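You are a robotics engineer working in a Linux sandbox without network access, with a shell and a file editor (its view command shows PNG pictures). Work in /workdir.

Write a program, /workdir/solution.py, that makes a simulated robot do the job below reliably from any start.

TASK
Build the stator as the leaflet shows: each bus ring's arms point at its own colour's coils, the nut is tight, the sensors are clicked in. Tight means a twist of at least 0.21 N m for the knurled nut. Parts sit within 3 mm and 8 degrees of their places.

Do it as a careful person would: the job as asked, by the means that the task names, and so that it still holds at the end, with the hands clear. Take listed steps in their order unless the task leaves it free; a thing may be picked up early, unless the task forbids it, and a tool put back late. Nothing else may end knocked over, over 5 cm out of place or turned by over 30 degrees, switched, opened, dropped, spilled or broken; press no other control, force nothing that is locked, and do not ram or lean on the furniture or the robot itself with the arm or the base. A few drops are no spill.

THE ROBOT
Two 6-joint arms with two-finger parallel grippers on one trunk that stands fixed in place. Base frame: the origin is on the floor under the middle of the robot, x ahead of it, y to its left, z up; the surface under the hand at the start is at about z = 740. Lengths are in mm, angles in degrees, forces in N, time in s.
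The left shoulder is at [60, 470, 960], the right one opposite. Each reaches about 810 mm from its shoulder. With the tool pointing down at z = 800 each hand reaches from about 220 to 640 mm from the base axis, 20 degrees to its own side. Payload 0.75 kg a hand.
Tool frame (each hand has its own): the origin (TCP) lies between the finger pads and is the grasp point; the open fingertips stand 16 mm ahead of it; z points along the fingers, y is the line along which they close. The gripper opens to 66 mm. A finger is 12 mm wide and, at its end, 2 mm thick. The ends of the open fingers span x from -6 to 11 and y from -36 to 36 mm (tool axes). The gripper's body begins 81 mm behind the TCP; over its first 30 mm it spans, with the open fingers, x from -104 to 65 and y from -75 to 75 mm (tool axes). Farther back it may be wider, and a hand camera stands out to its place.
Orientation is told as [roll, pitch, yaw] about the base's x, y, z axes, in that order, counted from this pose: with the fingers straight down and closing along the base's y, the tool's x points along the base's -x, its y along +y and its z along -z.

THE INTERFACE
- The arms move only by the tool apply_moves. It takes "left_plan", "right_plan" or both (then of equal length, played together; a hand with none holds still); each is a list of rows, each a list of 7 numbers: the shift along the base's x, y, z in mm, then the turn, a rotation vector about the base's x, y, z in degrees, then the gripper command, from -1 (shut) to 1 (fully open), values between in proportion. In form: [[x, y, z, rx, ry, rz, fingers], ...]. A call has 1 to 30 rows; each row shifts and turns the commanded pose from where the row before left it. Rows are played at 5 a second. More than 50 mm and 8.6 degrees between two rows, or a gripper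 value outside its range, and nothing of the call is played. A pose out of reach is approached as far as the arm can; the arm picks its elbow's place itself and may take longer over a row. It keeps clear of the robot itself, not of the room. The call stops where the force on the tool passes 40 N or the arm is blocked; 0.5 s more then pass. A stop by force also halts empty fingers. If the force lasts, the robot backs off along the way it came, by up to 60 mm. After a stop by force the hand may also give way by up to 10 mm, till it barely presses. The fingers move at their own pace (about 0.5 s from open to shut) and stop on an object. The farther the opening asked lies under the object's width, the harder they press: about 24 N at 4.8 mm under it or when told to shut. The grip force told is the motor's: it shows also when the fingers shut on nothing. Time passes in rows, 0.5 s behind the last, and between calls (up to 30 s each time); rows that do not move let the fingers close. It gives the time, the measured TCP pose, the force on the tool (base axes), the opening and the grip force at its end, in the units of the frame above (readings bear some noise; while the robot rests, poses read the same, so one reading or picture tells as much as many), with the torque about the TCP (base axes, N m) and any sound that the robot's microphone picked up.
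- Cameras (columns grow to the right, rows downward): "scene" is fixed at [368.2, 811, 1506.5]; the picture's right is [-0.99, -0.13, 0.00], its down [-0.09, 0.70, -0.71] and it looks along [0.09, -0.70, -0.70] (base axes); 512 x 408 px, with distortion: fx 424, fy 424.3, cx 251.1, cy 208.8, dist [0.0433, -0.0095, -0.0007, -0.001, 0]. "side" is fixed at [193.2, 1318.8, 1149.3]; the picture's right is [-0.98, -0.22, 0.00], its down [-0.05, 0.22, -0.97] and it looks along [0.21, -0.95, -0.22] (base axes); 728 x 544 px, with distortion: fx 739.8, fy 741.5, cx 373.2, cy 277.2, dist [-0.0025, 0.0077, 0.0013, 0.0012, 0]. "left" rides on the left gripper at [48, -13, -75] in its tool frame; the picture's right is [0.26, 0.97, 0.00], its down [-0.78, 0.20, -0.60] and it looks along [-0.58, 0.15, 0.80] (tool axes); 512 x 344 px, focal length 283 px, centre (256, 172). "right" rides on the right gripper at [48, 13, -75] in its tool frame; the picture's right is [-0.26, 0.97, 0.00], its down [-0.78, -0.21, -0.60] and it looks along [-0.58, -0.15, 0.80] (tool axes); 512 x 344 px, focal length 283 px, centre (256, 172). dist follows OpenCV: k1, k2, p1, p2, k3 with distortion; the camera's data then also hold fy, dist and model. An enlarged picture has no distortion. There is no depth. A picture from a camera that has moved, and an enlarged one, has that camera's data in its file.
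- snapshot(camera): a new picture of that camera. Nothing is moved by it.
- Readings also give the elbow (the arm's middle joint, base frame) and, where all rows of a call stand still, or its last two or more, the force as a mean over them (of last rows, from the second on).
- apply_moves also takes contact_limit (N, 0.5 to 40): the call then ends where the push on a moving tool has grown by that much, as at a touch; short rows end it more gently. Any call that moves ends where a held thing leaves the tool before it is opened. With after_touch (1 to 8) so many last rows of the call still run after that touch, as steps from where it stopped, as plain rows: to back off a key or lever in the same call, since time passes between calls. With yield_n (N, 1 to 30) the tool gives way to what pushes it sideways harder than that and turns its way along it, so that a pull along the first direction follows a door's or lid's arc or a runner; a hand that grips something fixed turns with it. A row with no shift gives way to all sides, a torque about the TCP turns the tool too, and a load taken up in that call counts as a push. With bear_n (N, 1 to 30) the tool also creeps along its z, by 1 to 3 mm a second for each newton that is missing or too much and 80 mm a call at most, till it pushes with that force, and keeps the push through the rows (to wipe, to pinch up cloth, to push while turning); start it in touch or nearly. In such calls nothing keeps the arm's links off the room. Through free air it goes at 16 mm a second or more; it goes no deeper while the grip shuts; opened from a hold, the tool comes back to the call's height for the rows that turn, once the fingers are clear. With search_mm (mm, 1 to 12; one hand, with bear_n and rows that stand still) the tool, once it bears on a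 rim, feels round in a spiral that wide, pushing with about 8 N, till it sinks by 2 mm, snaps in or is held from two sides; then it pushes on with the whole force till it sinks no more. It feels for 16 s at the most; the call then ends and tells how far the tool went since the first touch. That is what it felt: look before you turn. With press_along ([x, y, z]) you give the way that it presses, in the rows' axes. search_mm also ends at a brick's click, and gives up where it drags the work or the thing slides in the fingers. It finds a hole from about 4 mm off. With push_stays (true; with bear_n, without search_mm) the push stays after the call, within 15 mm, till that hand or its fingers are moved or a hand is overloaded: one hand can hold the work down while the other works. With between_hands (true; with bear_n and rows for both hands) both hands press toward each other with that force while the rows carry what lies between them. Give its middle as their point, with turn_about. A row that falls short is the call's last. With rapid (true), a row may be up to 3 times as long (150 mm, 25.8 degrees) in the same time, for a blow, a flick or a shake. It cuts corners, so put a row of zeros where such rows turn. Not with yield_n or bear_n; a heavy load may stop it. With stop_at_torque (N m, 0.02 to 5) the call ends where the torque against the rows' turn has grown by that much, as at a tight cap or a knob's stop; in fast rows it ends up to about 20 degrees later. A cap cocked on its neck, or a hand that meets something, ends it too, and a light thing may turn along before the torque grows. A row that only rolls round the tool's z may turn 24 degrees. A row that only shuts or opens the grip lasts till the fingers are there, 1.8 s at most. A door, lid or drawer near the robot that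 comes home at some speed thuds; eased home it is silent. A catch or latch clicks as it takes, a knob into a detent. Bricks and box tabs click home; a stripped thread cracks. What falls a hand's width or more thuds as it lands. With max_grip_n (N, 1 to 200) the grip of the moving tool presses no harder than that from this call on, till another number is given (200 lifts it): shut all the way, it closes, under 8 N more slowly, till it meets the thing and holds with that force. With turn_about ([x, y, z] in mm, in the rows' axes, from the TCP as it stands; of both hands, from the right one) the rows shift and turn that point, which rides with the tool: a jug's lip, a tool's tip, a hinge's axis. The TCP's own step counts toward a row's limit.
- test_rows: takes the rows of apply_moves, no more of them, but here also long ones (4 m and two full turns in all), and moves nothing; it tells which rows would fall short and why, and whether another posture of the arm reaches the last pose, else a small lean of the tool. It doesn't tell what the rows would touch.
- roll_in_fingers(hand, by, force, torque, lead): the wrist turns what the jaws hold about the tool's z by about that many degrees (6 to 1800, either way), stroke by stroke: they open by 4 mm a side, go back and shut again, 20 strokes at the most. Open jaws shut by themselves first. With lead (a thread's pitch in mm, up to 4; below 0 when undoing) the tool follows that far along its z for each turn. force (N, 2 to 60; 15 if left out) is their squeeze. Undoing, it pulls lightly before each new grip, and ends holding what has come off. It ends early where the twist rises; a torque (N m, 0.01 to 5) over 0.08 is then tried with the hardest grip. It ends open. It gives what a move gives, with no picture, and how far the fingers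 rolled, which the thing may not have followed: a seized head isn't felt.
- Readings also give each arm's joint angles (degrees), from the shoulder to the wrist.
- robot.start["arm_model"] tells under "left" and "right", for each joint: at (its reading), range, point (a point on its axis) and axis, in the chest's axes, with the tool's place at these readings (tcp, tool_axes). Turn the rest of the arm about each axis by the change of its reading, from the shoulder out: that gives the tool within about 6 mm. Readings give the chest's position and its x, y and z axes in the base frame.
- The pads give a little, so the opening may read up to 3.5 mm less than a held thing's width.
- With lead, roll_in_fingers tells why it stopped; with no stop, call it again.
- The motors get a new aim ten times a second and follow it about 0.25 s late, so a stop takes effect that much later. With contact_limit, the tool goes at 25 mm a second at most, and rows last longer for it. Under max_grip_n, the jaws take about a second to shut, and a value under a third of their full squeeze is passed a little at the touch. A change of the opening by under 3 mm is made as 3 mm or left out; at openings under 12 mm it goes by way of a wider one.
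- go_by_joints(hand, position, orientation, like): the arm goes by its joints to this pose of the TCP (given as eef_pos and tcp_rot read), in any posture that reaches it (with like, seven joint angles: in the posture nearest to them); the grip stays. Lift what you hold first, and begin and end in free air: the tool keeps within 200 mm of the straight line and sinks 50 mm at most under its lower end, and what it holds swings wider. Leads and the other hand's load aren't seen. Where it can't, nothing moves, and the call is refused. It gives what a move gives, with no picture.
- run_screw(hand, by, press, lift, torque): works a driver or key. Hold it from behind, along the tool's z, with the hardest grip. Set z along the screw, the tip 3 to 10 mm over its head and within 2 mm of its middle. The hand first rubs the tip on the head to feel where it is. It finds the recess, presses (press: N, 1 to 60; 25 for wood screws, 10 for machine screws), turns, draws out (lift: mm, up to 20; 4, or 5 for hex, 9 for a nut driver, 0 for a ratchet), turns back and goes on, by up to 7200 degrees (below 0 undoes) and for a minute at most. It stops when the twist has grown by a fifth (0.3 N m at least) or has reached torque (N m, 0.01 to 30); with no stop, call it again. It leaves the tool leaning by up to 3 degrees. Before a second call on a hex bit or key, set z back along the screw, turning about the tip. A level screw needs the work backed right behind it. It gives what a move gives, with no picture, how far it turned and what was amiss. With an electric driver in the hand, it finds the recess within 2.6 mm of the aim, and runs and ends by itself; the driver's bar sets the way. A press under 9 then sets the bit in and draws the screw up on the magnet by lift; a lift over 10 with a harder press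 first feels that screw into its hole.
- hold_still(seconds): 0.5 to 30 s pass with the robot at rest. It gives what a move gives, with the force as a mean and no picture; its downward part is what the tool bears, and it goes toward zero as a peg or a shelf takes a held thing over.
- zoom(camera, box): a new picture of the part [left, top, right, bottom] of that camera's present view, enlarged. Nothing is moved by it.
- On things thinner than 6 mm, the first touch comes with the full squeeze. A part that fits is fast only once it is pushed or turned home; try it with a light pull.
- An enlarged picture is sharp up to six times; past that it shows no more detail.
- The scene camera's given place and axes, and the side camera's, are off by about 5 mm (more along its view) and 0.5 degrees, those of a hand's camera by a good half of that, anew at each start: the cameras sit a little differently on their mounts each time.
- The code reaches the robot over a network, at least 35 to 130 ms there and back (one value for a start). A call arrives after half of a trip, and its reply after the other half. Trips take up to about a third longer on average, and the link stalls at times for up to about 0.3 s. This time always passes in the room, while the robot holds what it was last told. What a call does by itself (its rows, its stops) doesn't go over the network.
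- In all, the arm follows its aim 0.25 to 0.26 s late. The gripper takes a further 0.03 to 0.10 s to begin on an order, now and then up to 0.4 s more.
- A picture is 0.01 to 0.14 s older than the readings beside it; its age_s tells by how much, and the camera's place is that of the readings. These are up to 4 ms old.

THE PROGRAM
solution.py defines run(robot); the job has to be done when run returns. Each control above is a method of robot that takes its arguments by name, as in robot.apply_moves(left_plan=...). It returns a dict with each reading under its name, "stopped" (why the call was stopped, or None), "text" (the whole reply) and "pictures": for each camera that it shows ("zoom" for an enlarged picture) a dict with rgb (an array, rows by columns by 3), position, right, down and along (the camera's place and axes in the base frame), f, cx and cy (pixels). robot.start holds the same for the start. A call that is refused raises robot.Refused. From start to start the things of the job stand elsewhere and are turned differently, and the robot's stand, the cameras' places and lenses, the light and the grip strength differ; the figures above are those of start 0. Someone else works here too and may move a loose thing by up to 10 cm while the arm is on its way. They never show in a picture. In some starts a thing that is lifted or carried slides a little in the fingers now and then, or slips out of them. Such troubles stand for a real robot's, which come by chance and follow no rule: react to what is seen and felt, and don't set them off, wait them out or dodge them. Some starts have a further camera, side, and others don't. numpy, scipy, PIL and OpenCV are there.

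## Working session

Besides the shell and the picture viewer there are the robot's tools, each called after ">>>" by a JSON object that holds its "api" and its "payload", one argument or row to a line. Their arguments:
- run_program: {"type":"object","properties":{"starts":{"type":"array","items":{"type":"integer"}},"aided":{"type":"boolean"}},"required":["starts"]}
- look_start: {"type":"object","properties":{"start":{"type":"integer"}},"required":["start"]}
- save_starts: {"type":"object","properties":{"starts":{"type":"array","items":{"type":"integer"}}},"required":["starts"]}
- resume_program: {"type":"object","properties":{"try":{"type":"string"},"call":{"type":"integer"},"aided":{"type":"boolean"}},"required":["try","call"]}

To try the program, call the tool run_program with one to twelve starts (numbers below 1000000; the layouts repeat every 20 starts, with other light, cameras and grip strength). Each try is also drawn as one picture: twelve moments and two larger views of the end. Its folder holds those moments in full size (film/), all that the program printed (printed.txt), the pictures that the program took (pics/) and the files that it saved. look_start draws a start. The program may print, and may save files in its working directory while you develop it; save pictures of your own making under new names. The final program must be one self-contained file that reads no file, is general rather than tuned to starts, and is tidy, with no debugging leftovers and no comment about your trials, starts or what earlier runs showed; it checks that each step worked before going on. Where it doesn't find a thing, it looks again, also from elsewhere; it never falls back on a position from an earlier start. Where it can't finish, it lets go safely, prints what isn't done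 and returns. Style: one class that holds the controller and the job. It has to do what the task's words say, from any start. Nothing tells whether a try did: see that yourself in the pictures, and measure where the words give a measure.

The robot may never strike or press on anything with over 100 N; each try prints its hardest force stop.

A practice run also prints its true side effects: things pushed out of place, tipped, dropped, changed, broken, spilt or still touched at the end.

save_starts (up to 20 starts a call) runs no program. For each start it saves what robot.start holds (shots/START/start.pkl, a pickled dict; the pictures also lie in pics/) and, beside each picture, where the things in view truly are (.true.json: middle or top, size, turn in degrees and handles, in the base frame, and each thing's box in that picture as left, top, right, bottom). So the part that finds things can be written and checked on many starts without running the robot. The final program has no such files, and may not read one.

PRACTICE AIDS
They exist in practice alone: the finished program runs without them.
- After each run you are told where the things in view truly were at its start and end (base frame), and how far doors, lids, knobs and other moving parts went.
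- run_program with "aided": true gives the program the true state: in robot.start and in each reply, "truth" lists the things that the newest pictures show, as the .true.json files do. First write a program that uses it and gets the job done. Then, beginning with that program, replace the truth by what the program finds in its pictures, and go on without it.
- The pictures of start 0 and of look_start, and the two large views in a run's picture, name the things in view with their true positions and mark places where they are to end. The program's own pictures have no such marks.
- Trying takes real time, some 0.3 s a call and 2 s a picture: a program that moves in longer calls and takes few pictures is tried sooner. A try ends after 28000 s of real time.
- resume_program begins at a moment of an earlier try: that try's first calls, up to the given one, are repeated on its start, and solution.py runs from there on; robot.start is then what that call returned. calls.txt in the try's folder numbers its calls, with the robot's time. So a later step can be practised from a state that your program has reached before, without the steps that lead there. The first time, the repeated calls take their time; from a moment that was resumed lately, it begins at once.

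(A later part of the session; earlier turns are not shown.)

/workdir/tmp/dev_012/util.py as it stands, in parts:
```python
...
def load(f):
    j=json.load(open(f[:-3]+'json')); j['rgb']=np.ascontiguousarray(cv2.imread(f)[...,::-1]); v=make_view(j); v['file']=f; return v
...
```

```bash
cd /workdir; cat dev/models.py dev/see.py dev/devmain.py build.py
```

```text
from vis import *  # dev

TABLE, BENCH_EDGE = 740.0, 235.0
DOWN = np.diag([-1.0, 1.0, -1.0])
COIL_RADIUS, DISC_TOP, TOOTH_TOP, BOSS_TOP, HEX_TOP, STUD_TOP = 63.5, 13.8, 41.8, 43.0, 69.5, 97.8
SOCKET_RADIUS, SOCKET_PITCH, SOCKET_TOP, SOCKET_FLOOR = 112.0, 40.0, 24.0, 6.0


def trapezoid(x0, x1, half0, half1):
    return np.array([[x0, -half0], [x1, -half1], [x1, half1], [x0, half0]], float)


def prism(polygon, z0, z1, **options):
    return loft((polygon, z0), (polygon, z1), **options)


def stator_shape():
    """The back iron, standing on z = 0, with its sensor tab along +x."""
    tooth, post = trapezoid(48.6, 78.35, 6.0, 14.0), ngon(11.55, 6, 30)
    tooth = loft((tooth, DISC_TOP), (tooth, 38.8), (inset(tooth, 1.45), TOOTH_TOP))
    tab = prism(rect(72, 127.8, -59.8, 59.8), 1.8, 12.8)
    parts = [moved(flat(0, 0, 0, 15 + 30 * k), tooth) for k in range(12)]
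    parts += [loft((ngon(92, 72), 3.8), (ngon(92, 72), 11.9), (ngon(90, 72), DISC_TOP)),
              loft((ngon(15.9), DISC_TOP), (ngon(15.9), 40.8), (ngon(14), BOSS_TOP)),
              loft((post, BOSS_TOP), (post, 66.3), (inset(post, 1.4), HEX_TOP)),
              loft((ngon(3.95, 24), HEX_TOP), (ngon(3.95, 24), STUD_TOP - 1), (ngon(3, 24), STUD_TOP), skip=(0, 1)),
              (tab[0][np.maximum(tab[0][:, 0], tab[0][:, 3]) > 100], tab[1])]
    socket = join(prism(rect(-8.3, 8.3, -10.3, 10.3), 13.3, SOCKET_TOP), rim(rect(-6.3, 6.3, -8.3, 8.3), SOCKET_TOP))
    return join(*parts, *[moved(flat(SOCKET_RADIUS, k * SOCKET_PITCH, 0), socket) for k in (-1, 0, 1)])


def ring_shape():
    arm = join(prism(rect(25, 50, -6, 6), 3.25, 5.7), rim(ngon(2.3, 12) + [44, 0], 5.7))
    return join(prism(ngon(26, 48), 0, 9), rim(ngon(11.85, 6, 30), 9), arm, moved(flat(0, 0, 0, 180), arm))


def holder_shape():
    pockets = [rim(rect(k - 7.7, k + 7.7, -5.7, 5.7), 13.5) for k in (-36, 0, 36)]
    screws = [rim(ngon(3.7, 16) + [x, y], 4) for x in (-57, 57) for y in (-10, 10)]
    return join(prism(rect(-50, 50, -17, 17), 3, 13.5, skip=(0,)), prism(rect(-64, 64, -17, 17), 0, 3),
                *pockets, *screws)


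COIL_OUTLINE, COIL_HOLE = trapezoid(-21, 21, 10.7, 22), trapezoid(-15.4, 15.4, 6.3, 14.55)
SHAPES = {
    "stator": stator_shape(),
    "coil": join(prism(COIL_OUTLINE, 22, 24), prism(COIL_OUTLINE, 0, 2), rim(COIL_HOLE, 24),
                 prism(inset(COIL_OUTLINE, 1), 2, 22, skip=(0, 1))),
    "ring": ring_shape(),
    "washer": join(prism(ngon(24, 48), 0, 8.1), rim(ngon(4.5, 24), 8.1)),
    "nut": join(prism(ngon(16.05, 48), 5, 14), prism(ngon(10), 0, 5, skip=(1,)), rim(ngon(4.5, 24), 14)),
    "sensor": join(prism(rect(-5, 5, -7, 7), 0, 22), prism(rect(-5.7, 5.7, -7.9, 7.9), 22, 33.9),
                   rim(ngon(2.9, 16), 33.9)),
    "holder": holder_shape(),
}

UPRIGHT, POCKET = np.eye(4), pose((0, 0, 3))
RESTS = {
    "coil": [UPRIGHT],
    "nut": [UPRIGHT],
    "sensor": [UPRIGHT, pose((0, 0, 5.6), (0, 88, 0)) @ pose((0, 0, -17)),
               pose((0, 0, 7.7), rot((0, 87.7, 0)) @ rot((0, 0, 90))) @ pose((0, 0, -17))],
}
CORNERS = {kind: np.unique(edges[:, :3].round(1), axis=0) for kind, (edges, _) in SHAPES.items()}
CORES = dict(CORNERS, ring=CORNERS["ring"][np.hypot(*CORNERS["ring"][:, :2].T) < 27])
PERIODS = {"stator": 360, "coil": 360, "ring": 180, "washer": 15, "nut": 15, "sensor": 180, "holder": 180}
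LOOKS = {"coil": (("red", "yellow", "blue"), 150, 2600), "ring": (("red", "yellow", "blue"), 700, 3200),
         "washer": (("pale",), 600, 2800), "nut": (("yellow", "pale"), 250, 1500),
         "sensor": (("dark",), 110, 1500), "holder": (("dark",), 1500, 8500)}

TIP = pose((2.9, 0, 17.8))


def finger_outline(opening):
    """The edges of both fingertips that stand against the background, about the middle between the tips."""
    rows = []
    for side in (-1, 1):
        inner = side * (opening / 2 + 0.4)
        near, far = np.array([5.2, inner, 0]), np.array([-5.2, inner, 0])
        outer = near + [0, side * 0.45, 0]
        rows += [np.r_[near, far], np.r_[far, far + [-2.9, 0, -20]],
                 np.r_[outer + [0.4, side * 0.8, -2], outer + [4.3, side * 7.8, -20]]]
    return np.c_[rows, np.tile([1.0, 0, 0, 1, 0, 0, 0], (6, 1))], []


def finger_hulls(opening):
    """Corner points of convex pieces that cover both fingers."""
    blade = [[5.2, 0, 0], [-5.2, 0, 0], [5.2, 0.9, 0], [-5.2, 0.9, 0],
             [17.2, 0, -55], [-13.4, 0, -55], [17.2, 22.4, -55], [-13.4, 22.4, -55], [-16, 0, -75], [-16, 22, -75]]
    root = [[x, y, z] for x, z in ((15, -55), (22.5, -62), (24, -70), (10, -80), (-14, -78)) for y in (2, 27)]
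    return [(np.array(piece) + [0, opening / 2, 0]) * [1, side, 1] for piece in (blade, root) for side in (-1, 1)]
from arm import *  # dev

CELL, MAP_CORNER, MAP_SIZE = 2.0, np.array([100.0, -760.0]), (420, 800)
MAP_POINTS = np.stack(np.meshgrid(*[np.arange(n) for n in MAP_SIZE], indexing="ij"), -1) * CELL + MAP_CORNER
ERROR_SPREAD = np.r_[[1.3] * 6, 2.5, 2.5, 3, 0.4, 0.4, 0.01, 0.3, 0.3, 1, 0.4, 0.4, 0.4]
SLACK_SPREAD = np.array([0.05, 0.05, 0.08, 0.15, 0.15, 0.15])
SHAPE_SPREAD = np.array([0.15, 0.15, 0.25, 0.1, 0.1, 0.1])


def cells(points):
    """The map cells under these points, as an index."""
    index = np.round((np.asarray(points)[..., :2] - MAP_CORNER) / CELL).astype(int)
    return index[..., 0].clip(0, MAP_SIZE[0] - 1), index[..., 1].clip(0, MAP_SIZE[1] - 1)


def from_above(view, camera, image, height):
    """A picture laid onto the map at a height, and where the view really shows the map."""
    seen = carry(inv(camera), np.dstack([MAP_POINTS, np.full(MAP_SIZE, height)]))
    pixels = project(view, seen).clip(-9, 2000)
    steep = np.linalg.norm(seen, axis=2) < 2.2 * (camera[2, 3] - height)
    return lookup(image, pixels), is_free(view, pixels) & (seen[..., 2] > 15) & steep


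def disc_centres(view, camera, radius, height, count=2):
    """The likeliest middles of a level circle."""
    image, shown = from_above(view, camera, view["image"], height)
    layers = edge_layers(image, cv2.erode(shown.astype(np.uint8), np.ones((3, 3))))
    half = int(radius / CELL) + 2
    v, u = np.mgrid[-half:half + 1, -half:half + 1]
    ring, angle = np.abs(np.hypot(u, v) - radius / CELL) < 1, np.arctan2(v, u)
    score = sum(cv2.filter2D(layer, -1, (ring * wave(2 * angle)).astype(np.float32) / ring.sum())
                for layer, wave in zip(layers, (np.cos, np.sin)))
    peaks = np.argwhere((score >= cv2.dilate(score, np.ones((15, 15)))) & (score > 0.1))
    return [MAP_POINTS[tuple(peak)] for peak in sorted(peaks, key=lambda peak: -score[tuple(peak)])[:count]]


def paint_shares(view, mask):
    counts = np.bincount(view["paint"][mask & (view["free"] > 0)], minlength=len(PAINTS))
    return dict(zip(PAINTS, counts / max(counts.sum(), 1)))


def appearance(view, kind, frame):
    """How much of a shape's place is in sight, the colours in it, those just beside it and those round it."""
    points = carry(frame, CORES[kind])
    if points[:, 2].min() < 15:
        return 0.0, None, None, None
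    scale = view["f"] / frame[2, 3]
    inside, beside, around = (silhouette(view, points, margin) for margin in (0, 1.5 + scale, 2 + 9 * scale))
    area = cv2.contourArea(cv2.convexHull(project(view, points).astype(np.float32)))
    shown = (inside & (view["free"] > 0)).sum() / max(area, 1)
    near = silhouette(view, points, 3 + 2.5 * scale) & ~beside
    return shown, paint_shares(view, inside), paint_shares(view, near), paint_shares(view, around & ~beside)


GOOD_MATCH = {"stator": 0.4, "coil": 0.45, "ring": 0.45, "washer": 0.45, "nut": 0.45, "sensor": 0.38, "holder": 0.35}
FILL = {"coil": 0.3, "ring": 0.65, "washer": 0.7, "nut": 0.6, "sensor": 0.9, "holder": 0.85}
SURE_MATCH = 0.68
import pickle, time, traceback
np.set_printoptions(precision=1, suppress=True, linewidth=200)


def name(t):
    return f"{t.colour or ''} {t.kind}#{(t.number - 48) // 3}".strip()


class Dev(StatorBuilder):
    pics = 0
    calls = 2
    def picture(self, hand):
        view = super().picture(hand)
        self.pics += 1
        view["n"] = self.pics
        return view

    def note(self, what, *a):
        L = self.__dict__.setdefault("log", [])
        t = "%6.1f" % self.reply["clock"]
        if what == "view":
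            v = a[0]
            L.append(dict(what=what, n=v["n"], hand=v["hand"], camera=self.camera(v), opening=v["opening"], mount=self.mounts[v["hand"]], mat=self.mats[v["hand"]],
                          things=[(x.kind, x.colour, self.place_of(x), x in v["seen"], x.seat is not None, x is self.held) for x in self.things]))
            print(t, "  view", v["n"], v["hand"], "tip", self.tip(v["hand"], v["joints"])[:3, 3], "seen", len(v["seen"]), "missing", self.missing())
        elif what == "move":
            L.append(dict(what=what, t=self.reply["clock"], hand=a[0], miss=a[1], seen=a[2], run=a[3], lead=a[4], learn=a[5], rows=a[6], q=self.joints[a[0]], force=self.reply[a[0] + "_ft_force"]))
        elif what == "sight":
            v, x, fit, change, chi = a
            L.append(dict(what=what, n=v["n"], kind=x.kind, number=x.number, match=fit["match"], count=fit["count"], change=change, chi=chi, range=np.linalg.norm(fit["pose"][:3, 3])))
            if np.linalg.norm(fit["pose"][:3, 3]) < (230 if x.kind == "stator" else 165):
                print(t, "    sight", v["n"], name(x), "%.2f" % fit["match"], fit["count"], change, "%.0f" % chi)
        elif what == "discover":
            v, kind, spot, found = a
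            if found[kind][0] > 0.3:
                print(t, "    discover", v["n"], kind, spot[:2].round(), "%.2f" % found[kind][0], found[kind][1], np.round(found[kind][4], 2).tolist())
        elif what in ("grip", "seated"):
            print(t, "   ", what, a[0]["n"], name(a[1]), "%.2f" % a[2]["match"], a[2]["count"], a[3], *["%.2f" % x for x in a[4:]])
        elif what == "stator":
            print(t, "    stator", a[0]["n"], "%.2f" % a[1]["match"], a[2])
        elif what == "pocket":
            print(t, "    pocket", a[0]["n"], a[1], "%.2f" % a[2], {k: round(float(x), 2) for k, x in a[3].items() if x > 0.05})
        elif what == "mount":
            print(t, "    mount", a[0], [(round(m, 2), s.round(1).tolist()) for m, s in a[1]])
        elif what == "hop":
            h = a[0]; tip = self.place_of(h.thing) @ GRASPS[h.thing.kind][h.index].pose
            print(t, "HOP", name(h.thing), self.place_of(h.thing)[:3, 3].round(), h.hand, "cost %.2f" % h.cost, "grasp", h.index, GRASPS[h.thing.kind][h.index].width, "tilt %.0f" % np.degrees(np.arccos(-tip[2, 2].clip(-1, 1))),
                  "->", ("seat", h.seat[0][:3, 3].round()) if h.seat else None if h.place is None else (h.place[:3, 3].round(), "up %.1f" % h.place[2, 2]))
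        else:
            print(t, "  " + what.upper() if what == "trouble" else "    " + what, *[name(x) if isinstance(x, SimpleNamespace) else [name(y) for y in x] if what == "way" and isinstance(x, list) else round(x, 1) if isinstance(x, float) else x for x in a])

    def take(self, reply):
        super().take(reply)
        extra = {k: v for k, v in reply.items() if v and not k.startswith(("left", "right", "chest", "text", "pictures", "clock", "stopped", "stops so", "arm_model", "truth"))}
        if extra:
            print("%6.1f" % reply["clock"], "  EXTRA", str(extra)[:200])

    def advance(self, *a):
        keep = {k: v for k, v in self.__dict__.items() if k not in ("robot", "reply", "log", "moments") + MAPS}
        self.moments[self.robot.calls] = pickle.dumps(keep)
        print("%6.1f" % self.reply["clock"], "call", self.robot.calls)
        return super().advance(*a)

    def survey(self):
        if not RESUME:
            return super().survey()

    def dump(self):
        steps = [seat for *_, seats in STEPS for seat in seats]
        pickle.dump(dict(log=self.log, moments=self.moments, maps={k: getattr(self, k).astype(np.float16 if "votes" in k else getattr(self, k).dtype) for k in MAPS}), open("log.pkl", "wb"))


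MAPS = ("mat_votes", "pale_votes", "bench", "backdrop")
RESUME = None


class Counting:
    def __init__(self, robot):
        self.inner, self.calls = robot, 0

    def __getattr__(self, name):
        thing = getattr(self.inner, name)
        if name in ("start", "Refused"):
            return thing
        def call(**options):
            self.calls += 1
            return thing(**options)
        return call


def revive(folder, call):
    D = pickle.load(open("/workdir/runs/" + folder + "/log.pkl", "rb"))
    B = Dev.__new__(Dev)
    B.__dict__.update(pickle.loads(D["moments"][call]))
    B.__dict__.update({k: v.astype(float) if "votes" in k else v for k, v in D["maps"].items()})
    seats = [seat for *_, seats in STEPS for seat in seats]
    for thing in B.things:
        if thing.seat is not None:
            thing.seat = next((seat for seat in seats if np.allclose(seat, thing.seat)), thing.seat)
        if np.allclose(thing.rest, POCKET):
            thing.rest = POCKET
    return B


def run(robot):
    import sys, io
    real, sys.stdout = sys.stdout, io.StringIO()
    try:
        go(robot)
    finally:
        text, sys.stdout = sys.stdout.getvalue(), real
        open("out.txt", "w").write(text)
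        lines = text.split("\n")
        print("\n".join([l[:110] for l in lines if "TROUBLE" in l][:4] + [l[:200] for l in lines[-6:] if not l[:6].strip()[:1].isdigit()]))


def go(robot):
    if RESUME:
        B = revive(*RESUME)
        B.robot = Counting(robot)
        B.robot.calls = RESUME[1]
        B.take(robot.start)
    else:
        B = Dev(Counting(robot))
    B.log, B.moments = [], {}
    try:
        B.build()
    except SystemExit:
        pass
    except BaseException:
        print(traceback.format_exc())
    finally:
        B.dump()
    print("END seated", sum(t.seat is not None for t in B.things), "pics", B.pics, "cpu %.0f" % time.process_time())
import sys,re
final='--final' in sys.argv
files=[a for a in sys.argv[1:] if not a.startswith('--')] or 'vis models arm see plan cls_see cls_move cls_plan cls_job'.split()+(['main'] if final else ['devmain'])
out=''
for f in files:
    lines=[l for l in open('dev/'+f+'.py').read().split('\n') if not l.rstrip().endswith('# dev') and not (final and l.rstrip().endswith('# log'))]
    text='\n'.join(lines).strip('\n')
    out+=('' if not out else '\n\n' if text.startswith('    ') else '\n\n\n')+text
for a in sys.argv:
    if a.startswith('--resume='):
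        folder,call=a[9:].split(':'); out=out.replace('RESUME = None','RESUME = (%r, %s)'%(folder,call))
open('tmp/built.py' if '--tmp' in sys.argv else 'solution.py','w').write(out+'\n')
```

```bash
cd /workdir; cat dev/vis.py; cat tmp/a4.py | head -40; ls shots | head -30; ls shots/0/pics; python3 -c "
import json;d=json.load(open('shots/0/pics/000_scene.true.json'));print(str(d)[:1200])"
```

```text
from itertools import product
from types import SimpleNamespace

import cv2
import numpy as np
from scipy.spatial.transform import Rotation

Trouble = RuntimeError
PAINTS = ("other", "mat", "red", "yellow", "blue", "copper", "pale", "dark")
SLIDE_LIMIT = 80


def rot(vector):
    return cv2.Rodrigues(np.radians(np.asarray(vector, float)))[0]


def rotvec(matrix):
    return np.degrees(Rotation.from_matrix(matrix[:3, :3]).as_rotvec())


def pose(position=(0, 0, 0), turn=(0, 0, 0)):
    """A 4 x 4 pose from a position and a rotation vector or matrix."""
    result = np.eye(4)
    result[:3, :3] = turn if np.ndim(turn) == 2 else rot(turn)
    result[:3, 3] = position
    return result


def flat(x, y, z, yaw=0.0):
    return pose((x, y, z), (0, 0, yaw))


def inv(frame):
    return pose(-frame[:3, :3].T @ frame[:3, 3], frame[:3, :3].T)


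def carry(frame, points):
    return np.asarray(points, float) @ frame[:3, :3].T + frame[:3, 3]


def unit(vectors):
    vectors = np.asarray(vectors, float)
    return vectors / np.maximum(np.linalg.norm(vectors, axis=-1, keepdims=True), 1e-12)


def wrap(angle, period=360.0):
    return (angle + period / 2) % period - period / 2


def yaw_of(frame):
    return float(np.degrees(np.arctan2(frame[1, 0], frame[0, 0])))


def ngon(radius, sides=36, phase=0.0):
    angles = np.radians(phase + np.arange(sides) * 360.0 / sides)
    return radius * np.c_[np.cos(angles), np.sin(angles)]


def rect(x0, x1, y0, y1):
    return np.array([[x0, y0], [x1, y0], [x1, y1], [x0, y1]], float)


def inset(polygon, by):
    """A convex, counter-clockwise polygon with every side moved inward."""
    along = unit(np.roll(polygon, -1, 0) - polygon)
    inward = np.c_[-along[:, 1], along[:, 0]]
    before = np.roll(inward, 1, 0)
    return polygon + by * (inward + before) / (1 + (inward * before).sum(1, keepdims=True))


def loft(*rings, skip=(), solid=True):
    """A convex body through (polygon, height) rings, as (edges, [planes]).

    An edge is a row of: start, end, both face normals, and whether it shows only as an outline.
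    """
    points = [np.c_[polygon, np.full(len(polygon), float(z))] for polygon, z in rings]
    count = len(points[0])
    up = np.tile([0.0, 0.0, 1.0], (count, 1))
    sides = [unit(np.cross(np.roll(a, -1, 0) - a, b - a)) for a, b in zip(points, points[1:])]
    faces = [-up] + sides + [up]
    edges = [np.c_[ring, np.roll(ring, -1, 0), faces[i], faces[i + 1], np.zeros(count)]
             for i, ring in enumerate(points) if i not in skip]
    edges += [np.c_[a, b, side, np.roll(side, 1, 0), np.full(count, count > 8)]
              for a, b, side in zip(points, points[1:], sides) if b[0, 2] - a[0, 2] > 4.4]
    stride = max(count // 12, 1)
    planes = [np.c_[side, (side * ring).sum(1)][::stride] for side, ring in zip(sides, points)]
    if stride > 1:
        planes = [plane - [0, 0, 0, 0.035] * plane for plane in planes]
    planes += [[[0, 0, -1, -rings[0][1]], [0, 0, 1, rings[-1][1]]]]
    return np.vstack(edges), [np.vstack(planes)] if solid else []


def rim(polygon, z, closed=True):
    """The edge of a hole or of a mark in a top face."""
    ring = np.c_[polygon, np.full(len(polygon), float(z))]
    up = np.tile([0.0, 0.0, 1.0], (len(ring), 1))
    edges = np.c_[ring, np.roll(ring, -1, 0), up, up, np.zeros(len(ring))]
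    return edges if closed else edges[:-1], []


def moved(frame, shape):
    edges, solids = shape
    turn = frame[:3, :3]
    edges = np.c_[carry(frame, edges[:, 0:3]), carry(frame, edges[:, 3:6]),
                  edges[:, 6:9] @ turn.T, edges[:, 9:12] @ turn.T, edges[:, 12]]
    return edges, [np.c_[s[:, :3] @ turn.T, s[:, 3] + s[:, :3] @ turn.T @ frame[:3, 3]] for s in solids]


def join(*shapes):
    return np.vstack([edges for edges, _ in shapes]), [s for _, solids in shapes for s in solids]


def hidden(points, eye, solids):
    """Which points have one of the convex solids between them and the eye."""
    result = np.zeros(len(points), bool)
    rays = eye - points
    start = points + 0.6 * unit(rays)
    for planes in solids:
        gap = planes[:, 3] - 0.1 - start @ planes[:, :3].T
        rate = rays @ planes[:, :3].T
        at = gap / np.where(np.abs(rate) < 1e-9, 1e-9, rate)
        enter = np.where(rate <= -1e-9, at, 0).max(1)
        leave = np.where(rate > -1e-9, at, 1).min(1)
        result |= np.maximum(enter, 0) < np.minimum(leave, 1)
    return result


def make_view(picture):
    """A picture without distortion, with its lens and its camera's pose as read."""
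    f, cx, cy = picture["f"], picture["cx"], picture["cy"]
    rgb = picture["rgb"]
    if np.any(picture.get("dist", 0)):
        lens = np.array([[f, 0, cx], [0, picture.get("fy", f), cy], [0, 0, 1]])
        rgb = cv2.undistort(rgb, lens, np.asarray(picture["dist"], float), None,
                            np.array([[f, 0, cx], [0, f, cy], [0, 0, 1]]))
    axes = Rotation.from_matrix(np.array([picture[k] for k in ("right", "down", "along")]).T).as_matrix()
    return {"rgb": rgb, "image": cv2.GaussianBlur(rgb.astype(np.float32), (0, 0), 0.6), "f": f,
            "centre": np.array([cx, cy]) - 0.5, "pose": pose(picture["position"], axes),
            "free": np.ones(rgb.shape[:2], np.uint8)}


def project(view, points):
    points = np.asarray(points, float)
    return view["centre"] + view["f"] * points[..., :2] / np.maximum(points[..., 2:], 1.0)


def lookup(image, pixels):
    pixels = pixels.astype(np.float32)
    if pixels.ndim == 2:
        return lookup(image, pixels[:, None])[:, 0]
    return cv2.remap(image, pixels[..., 0], pixels[..., 1], cv2.INTER_LINEAR, borderMode=cv2.BORDER_REPLICATE)


def is_free(view, pixels):
    height, width = view["free"].shape
    u, v = np.round(pixels[..., 0]).astype(int), np.round(pixels[..., 1]).astype(int)
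    inside = (u > 1) & (v > 1) & (u < width - 2) & (v < height - 2)
    return inside & (view["free"][v.clip(0, height - 1), u.clip(0, width - 1)] > 0)


def edge_points(view, shape, frame, blockers=(), spacing=4.0):
    """Visible points on a shape's edges and their directions, in the shape's frame."""
    edges, solids = shape
    eye = inv(frame)[:3, 3]
    sight = unit(eye - edges[:, :3])
    first, second = (sight * edges[:, 6:9]).sum(1), (sight * edges[:, 9:12]).sum(1)
    edges = edges[np.where(edges[:, 12] > 0, first * second < 0, np.maximum(first, second) > 0.03)]
    ends = [project(view, carry(frame, edges[:, k:k + 3])) for k in (0, 3)]
    counts = np.clip(np.round(np.linalg.norm(ends[1] - ends[0], axis=1) / spacing), 1, 60).astype(int)
    which = np.repeat(np.arange(len(edges)), counts)
    share = (np.arange(len(which)) - np.repeat(np.cumsum(counts) - counts, counts) + 0.5) / counts[which]
    run = (edges[:, 3:6] - edges[:, :3])[which]
    points = edges[which, :3] + run * share[:, None]
    seen = carry(frame, points)
    keep = is_free(view, project(view, seen)) & (seen[:, 2] > 15)
    keep[keep] = ~hidden(points[keep], eye, solids) & ~hidden(seen[keep], np.zeros(3), blockers)
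    return points[keep], unit(run[keep])


def edge_normals(view, frame, points, along):
    pixels = project(view, carry(frame, points))
    tangent = unit(project(view, carry(frame, points + 0.1 * along)) - pixels)
    return pixels, np.c_[-tangent[:, 1], tangent[:, 0]]


def edge_peaks(view, pixels, normals, reach):
    """Along each normal: where the picture's edges lie, and how clear they are (0 to 1)."""
    steps = np.arange(-reach - 2, reach + 3, dtype=float)
    line = pixels[:, None] + steps[None, :, None] * normals[:, None]
    tangent = np.c_[-normals[:, 1], normals[:, 0]][:, None]
    colours = sum(lookup(view["image"], line + k * tangent) for k in (-1.2, 0, 1.2)) / 3
    slope = np.linalg.norm(colours[:, 2:] - colours[:, :-2], axis=2)
    left, middle, right = slope[:, :-2], slope[:, 1:-1], slope[:, 2:]
    peak = (middle >= left) & (middle > right) & is_free(view, line[:, 2:-2])
    places = steps[2:-2] + np.where(peak, 0.5 * (left - right) / np.minimum(left - 2 * middle + right, -1e-6), 0)
    return places, peak * middle ** 2 / (middle ** 2 + 14.0 ** 2)


def pixel_rates(view, frame, points, normals):
    """How far edge points move along their normals per mm and per degree of the shape's own motion."""
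    seen = carry(frame, points)
    scale = view["f"] / seen[:, 2:]
    pull = np.c_[normals, -(normals * seen[:, :2]).sum(1, keepdims=True) / seen[:, 2:]] * scale @ frame[:3, :3]
    return np.c_[pull, np.radians(np.cross(points, pull))]


def offset(start, end):
    """The shift and the turn, in start's own axes, that lead from one pose to another."""
    step = inv(start) @ end
    return np.r_[step[:3, 3], rotvec(step)]


def fit_edges(view, shape, frame, spread, blockers=(), widths=(4, 3, 2, 1.4, 1, 0.7, 0.7), anchor=None):
    """Refines a shape's pose in the camera frame. spread is the prior's covariance about anchor."""
    anchor = frame if anchor is None else anchor
    prior = np.linalg.inv(spread if np.ndim(spread) == 2 else np.diag(np.square(spread, dtype=float)))
    result = {"pose": frame, "match": 0.0, "count": 0, "info": np.zeros((6, 6))}
    for index, width in enumerate(widths):
        if index % 3 == 0:
            points, along = edge_points(view, shape, frame, blockers)
            if len(points) < 8:
                return result
        pixels, normals = edge_normals(view, frame, points, along)
        places, clear = edge_peaks(view, pixels, normals, int(np.ceil(3 * width)))
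        rates = pixel_rates(view, frame, points, normals)
        step, away = np.zeros(6), offset(anchor, frame)
        for _ in range(3):
            votes = clear * np.exp(-0.5 * ((places - (rates @ step)[:, None]) / width) ** 2)
            total = votes.sum(1)
            target = (votes * places).sum(1) / (total + 1e-9)
            weight = total / (total + 0.25) / max(width, 1.0) ** 2
            info = rates.T @ (rates * weight[:, None])
            step = np.linalg.solve(info + prior, rates.T @ (weight * target) - prior @ away)
        frame = frame @ pose(step[:3], step[3:])
    return {"pose": frame, "match": float(votes.max(1).mean()), "count": len(points), "info": info}


def edge_layers(image, free):
    """Two pictures that tell how clear the edges are and which way they run."""
    du, dv = (cv2.Sobel(image, cv2.CV_32F, *k, scale=0.25) for k in ((1, 0), (0, 1)))
    uu, vv, uv = (du * du).sum(2), (dv * dv).sum(2), (du * dv).sum(2)
    damp = free / (uu + vv + 20.0 ** 2)
    return [cv2.GaussianBlur(k * damp, (0, 0), 1.2) for k in (uu - vv, 2 * uv)]


def slide_search(view, shape, frame, reach, blockers=()):
    """The score and the pose, turned about the camera by up to reach pixels, at which edges meet best."""
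    points, along = edge_points(view, shape, frame, blockers, spacing=3.0)
    if len(points) < 8:
        return 0.0, frame
    pixels, normals = edge_normals(view, frame, points, along)
    if "layers" not in view:
        view["layers"] = [np.pad(layer, SLIDE_LIMIT) for layer in edge_layers(view["image"], view["free"])]
    reach = int(np.clip(reach, 1, SLIDE_LIMIT))
    weights = (normals[:, 0] ** 2 - normals[:, 1] ** 2, 2 * normals[:, 0] * normals[:, 1])
    cells = np.round(pixels).astype(int) + SLIDE_LIMIT
    low, high = cells.min(0), cells.max(0) + 1
    score = 0
    for layer, weight in zip(view["layers"], weights):
        pattern = np.zeros((high - low)[::-1], np.float32)
        np.add.at(pattern, tuple((cells - low)[:, ::-1].T), weight)
        window = layer[low[1] - reach:high[1] + reach, low[0] - reach:high[0] + reach]
        score = score + cv2.matchTemplate(window, pattern, cv2.TM_CCORR)
    _, best, _, peak = cv2.minMaxLoc(score)
    middle = np.median(pixels, 0) - view["centre"]
    before, after = unit(np.r_[middle, view["f"]]), unit(np.r_[middle + peak - reach, view["f"]])
    return best / (len(points) + 10), pose(turn=np.degrees(np.cross(before, after))) @ frame


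def silhouette(view, points, margin=0.0):
    """The mask of the convex hull of these camera-frame points, grown by margin pixels."""
    mask = np.zeros(view["free"].shape, np.uint8)
    hull = cv2.convexHull(np.round(8 * project(view, points).clip(-3000, 3000)).astype(np.int32))
    cv2.fillConvexPoly(mask, hull, 1, shift=3)
    if margin:
        cv2.polylines(mask, [hull], True, 1, int(2 * margin), shift=3)
    return mask > 0


def paint(view, mat):
    """Sorts the pixels by colour, taking the bench mat's colour as neutral."""
    ratio = np.log((cv2.GaussianBlur(view["image"], (0, 0), 0.8) + 4) / (mat + 4))
    red, blue, light = ratio[..., 0] - ratio[..., 1], ratio[..., 2] - ratio[..., 1], ratio.max(2)
    tests = {"blue": (blue > 0.25) & (red < 0.05), "red": (red > 0.4) & (blue > -0.4 * red),
             "yellow": (blue < -0.3) & (red < -0.55 * blue), "copper": red > 0.28, "dark": light < -0.42,
             "mat": (np.abs(red) < 0.06) & (np.abs(blue) < 0.07) & (light < 0.32), "pale": light > 0.2}
    return np.select(list(tests.values()), [PAINTS.index(name) for name in tests], PAINTS.index("other"))


def on_level(view, camera, pixels, height):
    """Where the rays through these pixels come down to a height."""
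    rays = np.concatenate([(pixels - view["centre"]) / view["f"], np.ones_like(pixels[..., :1])], -1) @ camera[:3, :3].T
    return camera[:3, 3] + rays * (height - camera[2, 3]) / np.minimum(rays[..., 2:], -1e-3)
import sys; sys.path.insert(0,'dev')
from util import *
from arm import *
def truth_items(truth,sign=1):
    out=[]
    for t in truth:
        x,y,z=t['centre']; a=t['yaw']
        if 'stator' in t['name']: out.append(('stator',flat(x-18*np.sin(np.radians(a)),y+18*np.cos(np.radians(a)),740,a-90)))
        elif 'coil' in t['name']: out.append(('coil',flat(x,y,740,a+90*sign)))
        elif 'ring' in t['name']: out.append(('ring',flat(x,y,740,a+90)))
    return out
def masked(pic,h,opening=66,mount=None):
    v=make_view(pic); mount=MOUNTS[h] if mount is None else mount
    for hull in finger_hulls(opening): cover(v,carry(inv(mount),hull),8)
    return v
if __name__=='__main__':
  s=int(sys.argv[1])
  D=pickle.load(open(f'runs/008_start{s}/log.pkl','rb'))
  out=[];ims=[]
  for m in [m for m in D['log'] if m['kind']=='shot']:
    h=m['hand']; v=masked(m['pic'],h)
    tip=v['pose']@inv(MOUNTS[h])
    best=None
    items=[(k,F) for k,F in truth_items(D['truth'],1) if (c:=carry(inv(v['pose']),F[:3,3]))[2]>30 and np.all(np.abs(project(v,c)-v['centre'])<[300,220]) and np.linalg.norm(c)<520]
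    if not items: continue
    shape=moved(inv(tip),join(*[moved(F,SHAPES[k]) for k,F in items]))
    shape0=(shape[0],shape[1]); A=inv(MOUNTS[h])
    for F in slide_search(v,shape,A,50,best=2):
        r=fit_edges(v,shape,F,[15,15,15,3,3,3],widths=(8,6,4,3,2,1.4,1,.7,.7),anchor=A)
        if best is None or r['match']>best['match']: best=r
    E=inv(best['pose'])@A  # true tip in read tip frame
    out.append(dict(hand=h,tag=m['tag'],q=m['q'],read=m['read'],tip=tip,fit=best,items=items))
    print(h,m['tag'],len(items),'%.2f'%best['match'],best['count'],offset(np.eye(4),inv(A)@inv(inv(best['pose'])) ).round(1),m['q'].round(0))
    if len(ims)<12 and m['tag']=='a': ims.append(draw(v,[(shape,best['pose'])],k=1))
  pickle.dump(out,open(f'tmp/cal{s}.pkl','wb')); mont(ims,3,f'tmp/v{s}.png')
0
1
10
11
12
13
14
15
16
17
18
19
2
3
4
5
6
7
8
9
000_left.json
000_left.png
000_left.true.json
000_right.json
000_right.png
000_right.true.json
000_scene.json
000_scene.png
000_scene.true.json
000_side.json
000_side.png
000_side.true.json
{'time_s': 0.0, 'things': [{'name': 'stator back iron', 'centre': [528.0, 38.0, 789.0], 'size': [184.0, 220.0, 98.0], 'yaw': -98.0, 'tilt': 0, 'foot_top_z': [740.0, 837.0], 'box': [188, 173, 277, 230]}, {'name': 'red coil', 'centre': [425.0, 252.0, 752.0], 'size': [44.0, 42.0, 24.0], 'yaw': 91.0, 'tilt': 0, 'foot_top_z': [740.0, 764.0], 'box': [251, 263, 271, 285]}, {'name': 'red coil', 'centre': [458.0, -210.0, 752.0], 'size': [44.0, 42.0, 24.0], 'yaw': 95.0, 'tilt': 0, 'foot_top_z': [740.0, 764.0], 'box': [260, 139, 275, 154]}, {'name': 'yellow coil', 'centre': [307.0, 183.0, 752.0], 'size': [44.0, 42.0, 24.0], 'yaw': 138.0, 'tilt': 0, 'foot_top_z': [740.0, 764.0], 'box': [306, 241, 330, 265]}, {'name': 'yellow coil', 'centre': [379.0, -202.0, 752.0],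 'size': [44.0, 42.0, 24.0], 'yaw': -89.0, 'tilt': 0, 'foot_top_z': [740.0, 764.0], 'box': [286, 142, 301, 158]}, {'name': 'blue coil', 'centre': [528.0, 401.0, 752.0], 'size': [44.0, 42.0, 24.0], 'yaw': -104.0, 'tilt': 0, 'foot_top_z': [740.0, 764.0], 'box': [186, 314, 213, 340]}, {'name': 'blue coil', 'centre': [369.0, -303.0, 752.0], 'size': [44.0, 42.0, 24.0], 'yaw': 118.0, 'tilt': 0, 'foot_top_z': [740.0, 764.0], 'box': [292, 12
```

```bash
cd /workdir; python3 -c "
import json,numpy as np
for s in range(20):
    d=json.load(open(f'shots/{s}/pics/000_scene.true.json'))
    for t in d['things']:
        if 'stator' in t['name']:
            x,y,z=t['centre'];a=np.radians(t['yaw'])
            c=np.array([x-18*np.sin(a),y+18*np.cos(a)])
            print(s,c.round(),round(t['yaw']-90),round(np.linalg.norm(c-[60,470])), sorted(set(x['name'] for x in d['things'])-{'stator back iron','red coil','blue coil','yellow coil'}))
"; python3 build.py; tail -30 runs/021_start1/out.txt
```

```text
0 [546.  35.] -188 652 ['blue bus ring', 'red bus ring', 'yellow bus ring']
1 [448. 140.] -180 509 ['blue bus ring', 'red bus ring', 'yellow bus ring']
2 [457. 160.] 3 504 ['blue bus ring', 'red bus ring', 'yellow bus ring']
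3 [473. 135.] -182 532 ['blue bus ring', 'red bus ring', 'yellow bus ring']
4 [453. 205.] -179 474 ['blue bus ring', 'red bus ring', 'yellow bus ring']
5 [523. 116.] 4 583 ['blue bus ring', 'red bus ring', 'yellow bus ring']
6 [481.  37.] -178 604 ['blue bus ring', 'red bus ring', 'yellow bus ring']
7 [484.  79.] -179 577 ['blue bus ring', 'red bus ring', 'yellow bus ring']
8 [509.  46.] -179 617 ['blue bus ring', 'red bus ring', 'yellow bus ring']
9 [529. 166.] -181 559 ['blue bus ring', 'red bus ring', 'yellow bus ring']
10 [534. 146.] -175 574 ['blue bus ring', 'red bus ring', 'yellow bus ring']
11 [533.  49.] -177 633 ['blue bus ring', 'red bus ring', 'yellow bus ring']
12 [498.  40.] -180 614 ['blue bus ring', 'red bus ring', 'yellow bus ring']
13 [483. 241.] -178 481 ['blue bus ring', 'red bus ring', 'yellow bus ring']
14 [575.  50.] -185 664 ['blue bus ring', 'red bus ring', 'yellow bus ring']
15 [454. 144.] -183 511 ['blue bus ring', 'red bus ring', 'yellow bus ring']
16 [502. 228.] -170 504 ['blue bus ring', 'red bus ring', 'yellow bus ring']
17 [480. 234.] -183 482 ['blue bus ring', 'red bus ring', 'yellow bus ring']
18 [532. 238.] -181 526 ['blue bus ring', 'red bus ring', 'yellow bus ring']
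19 [498.  90.] -180 580 ['blue bus ring', 'red bus ring', 'yellow bus ring']tail: cannot open 'runs/021_start1/out.txt' for reading: No such file or directory
```

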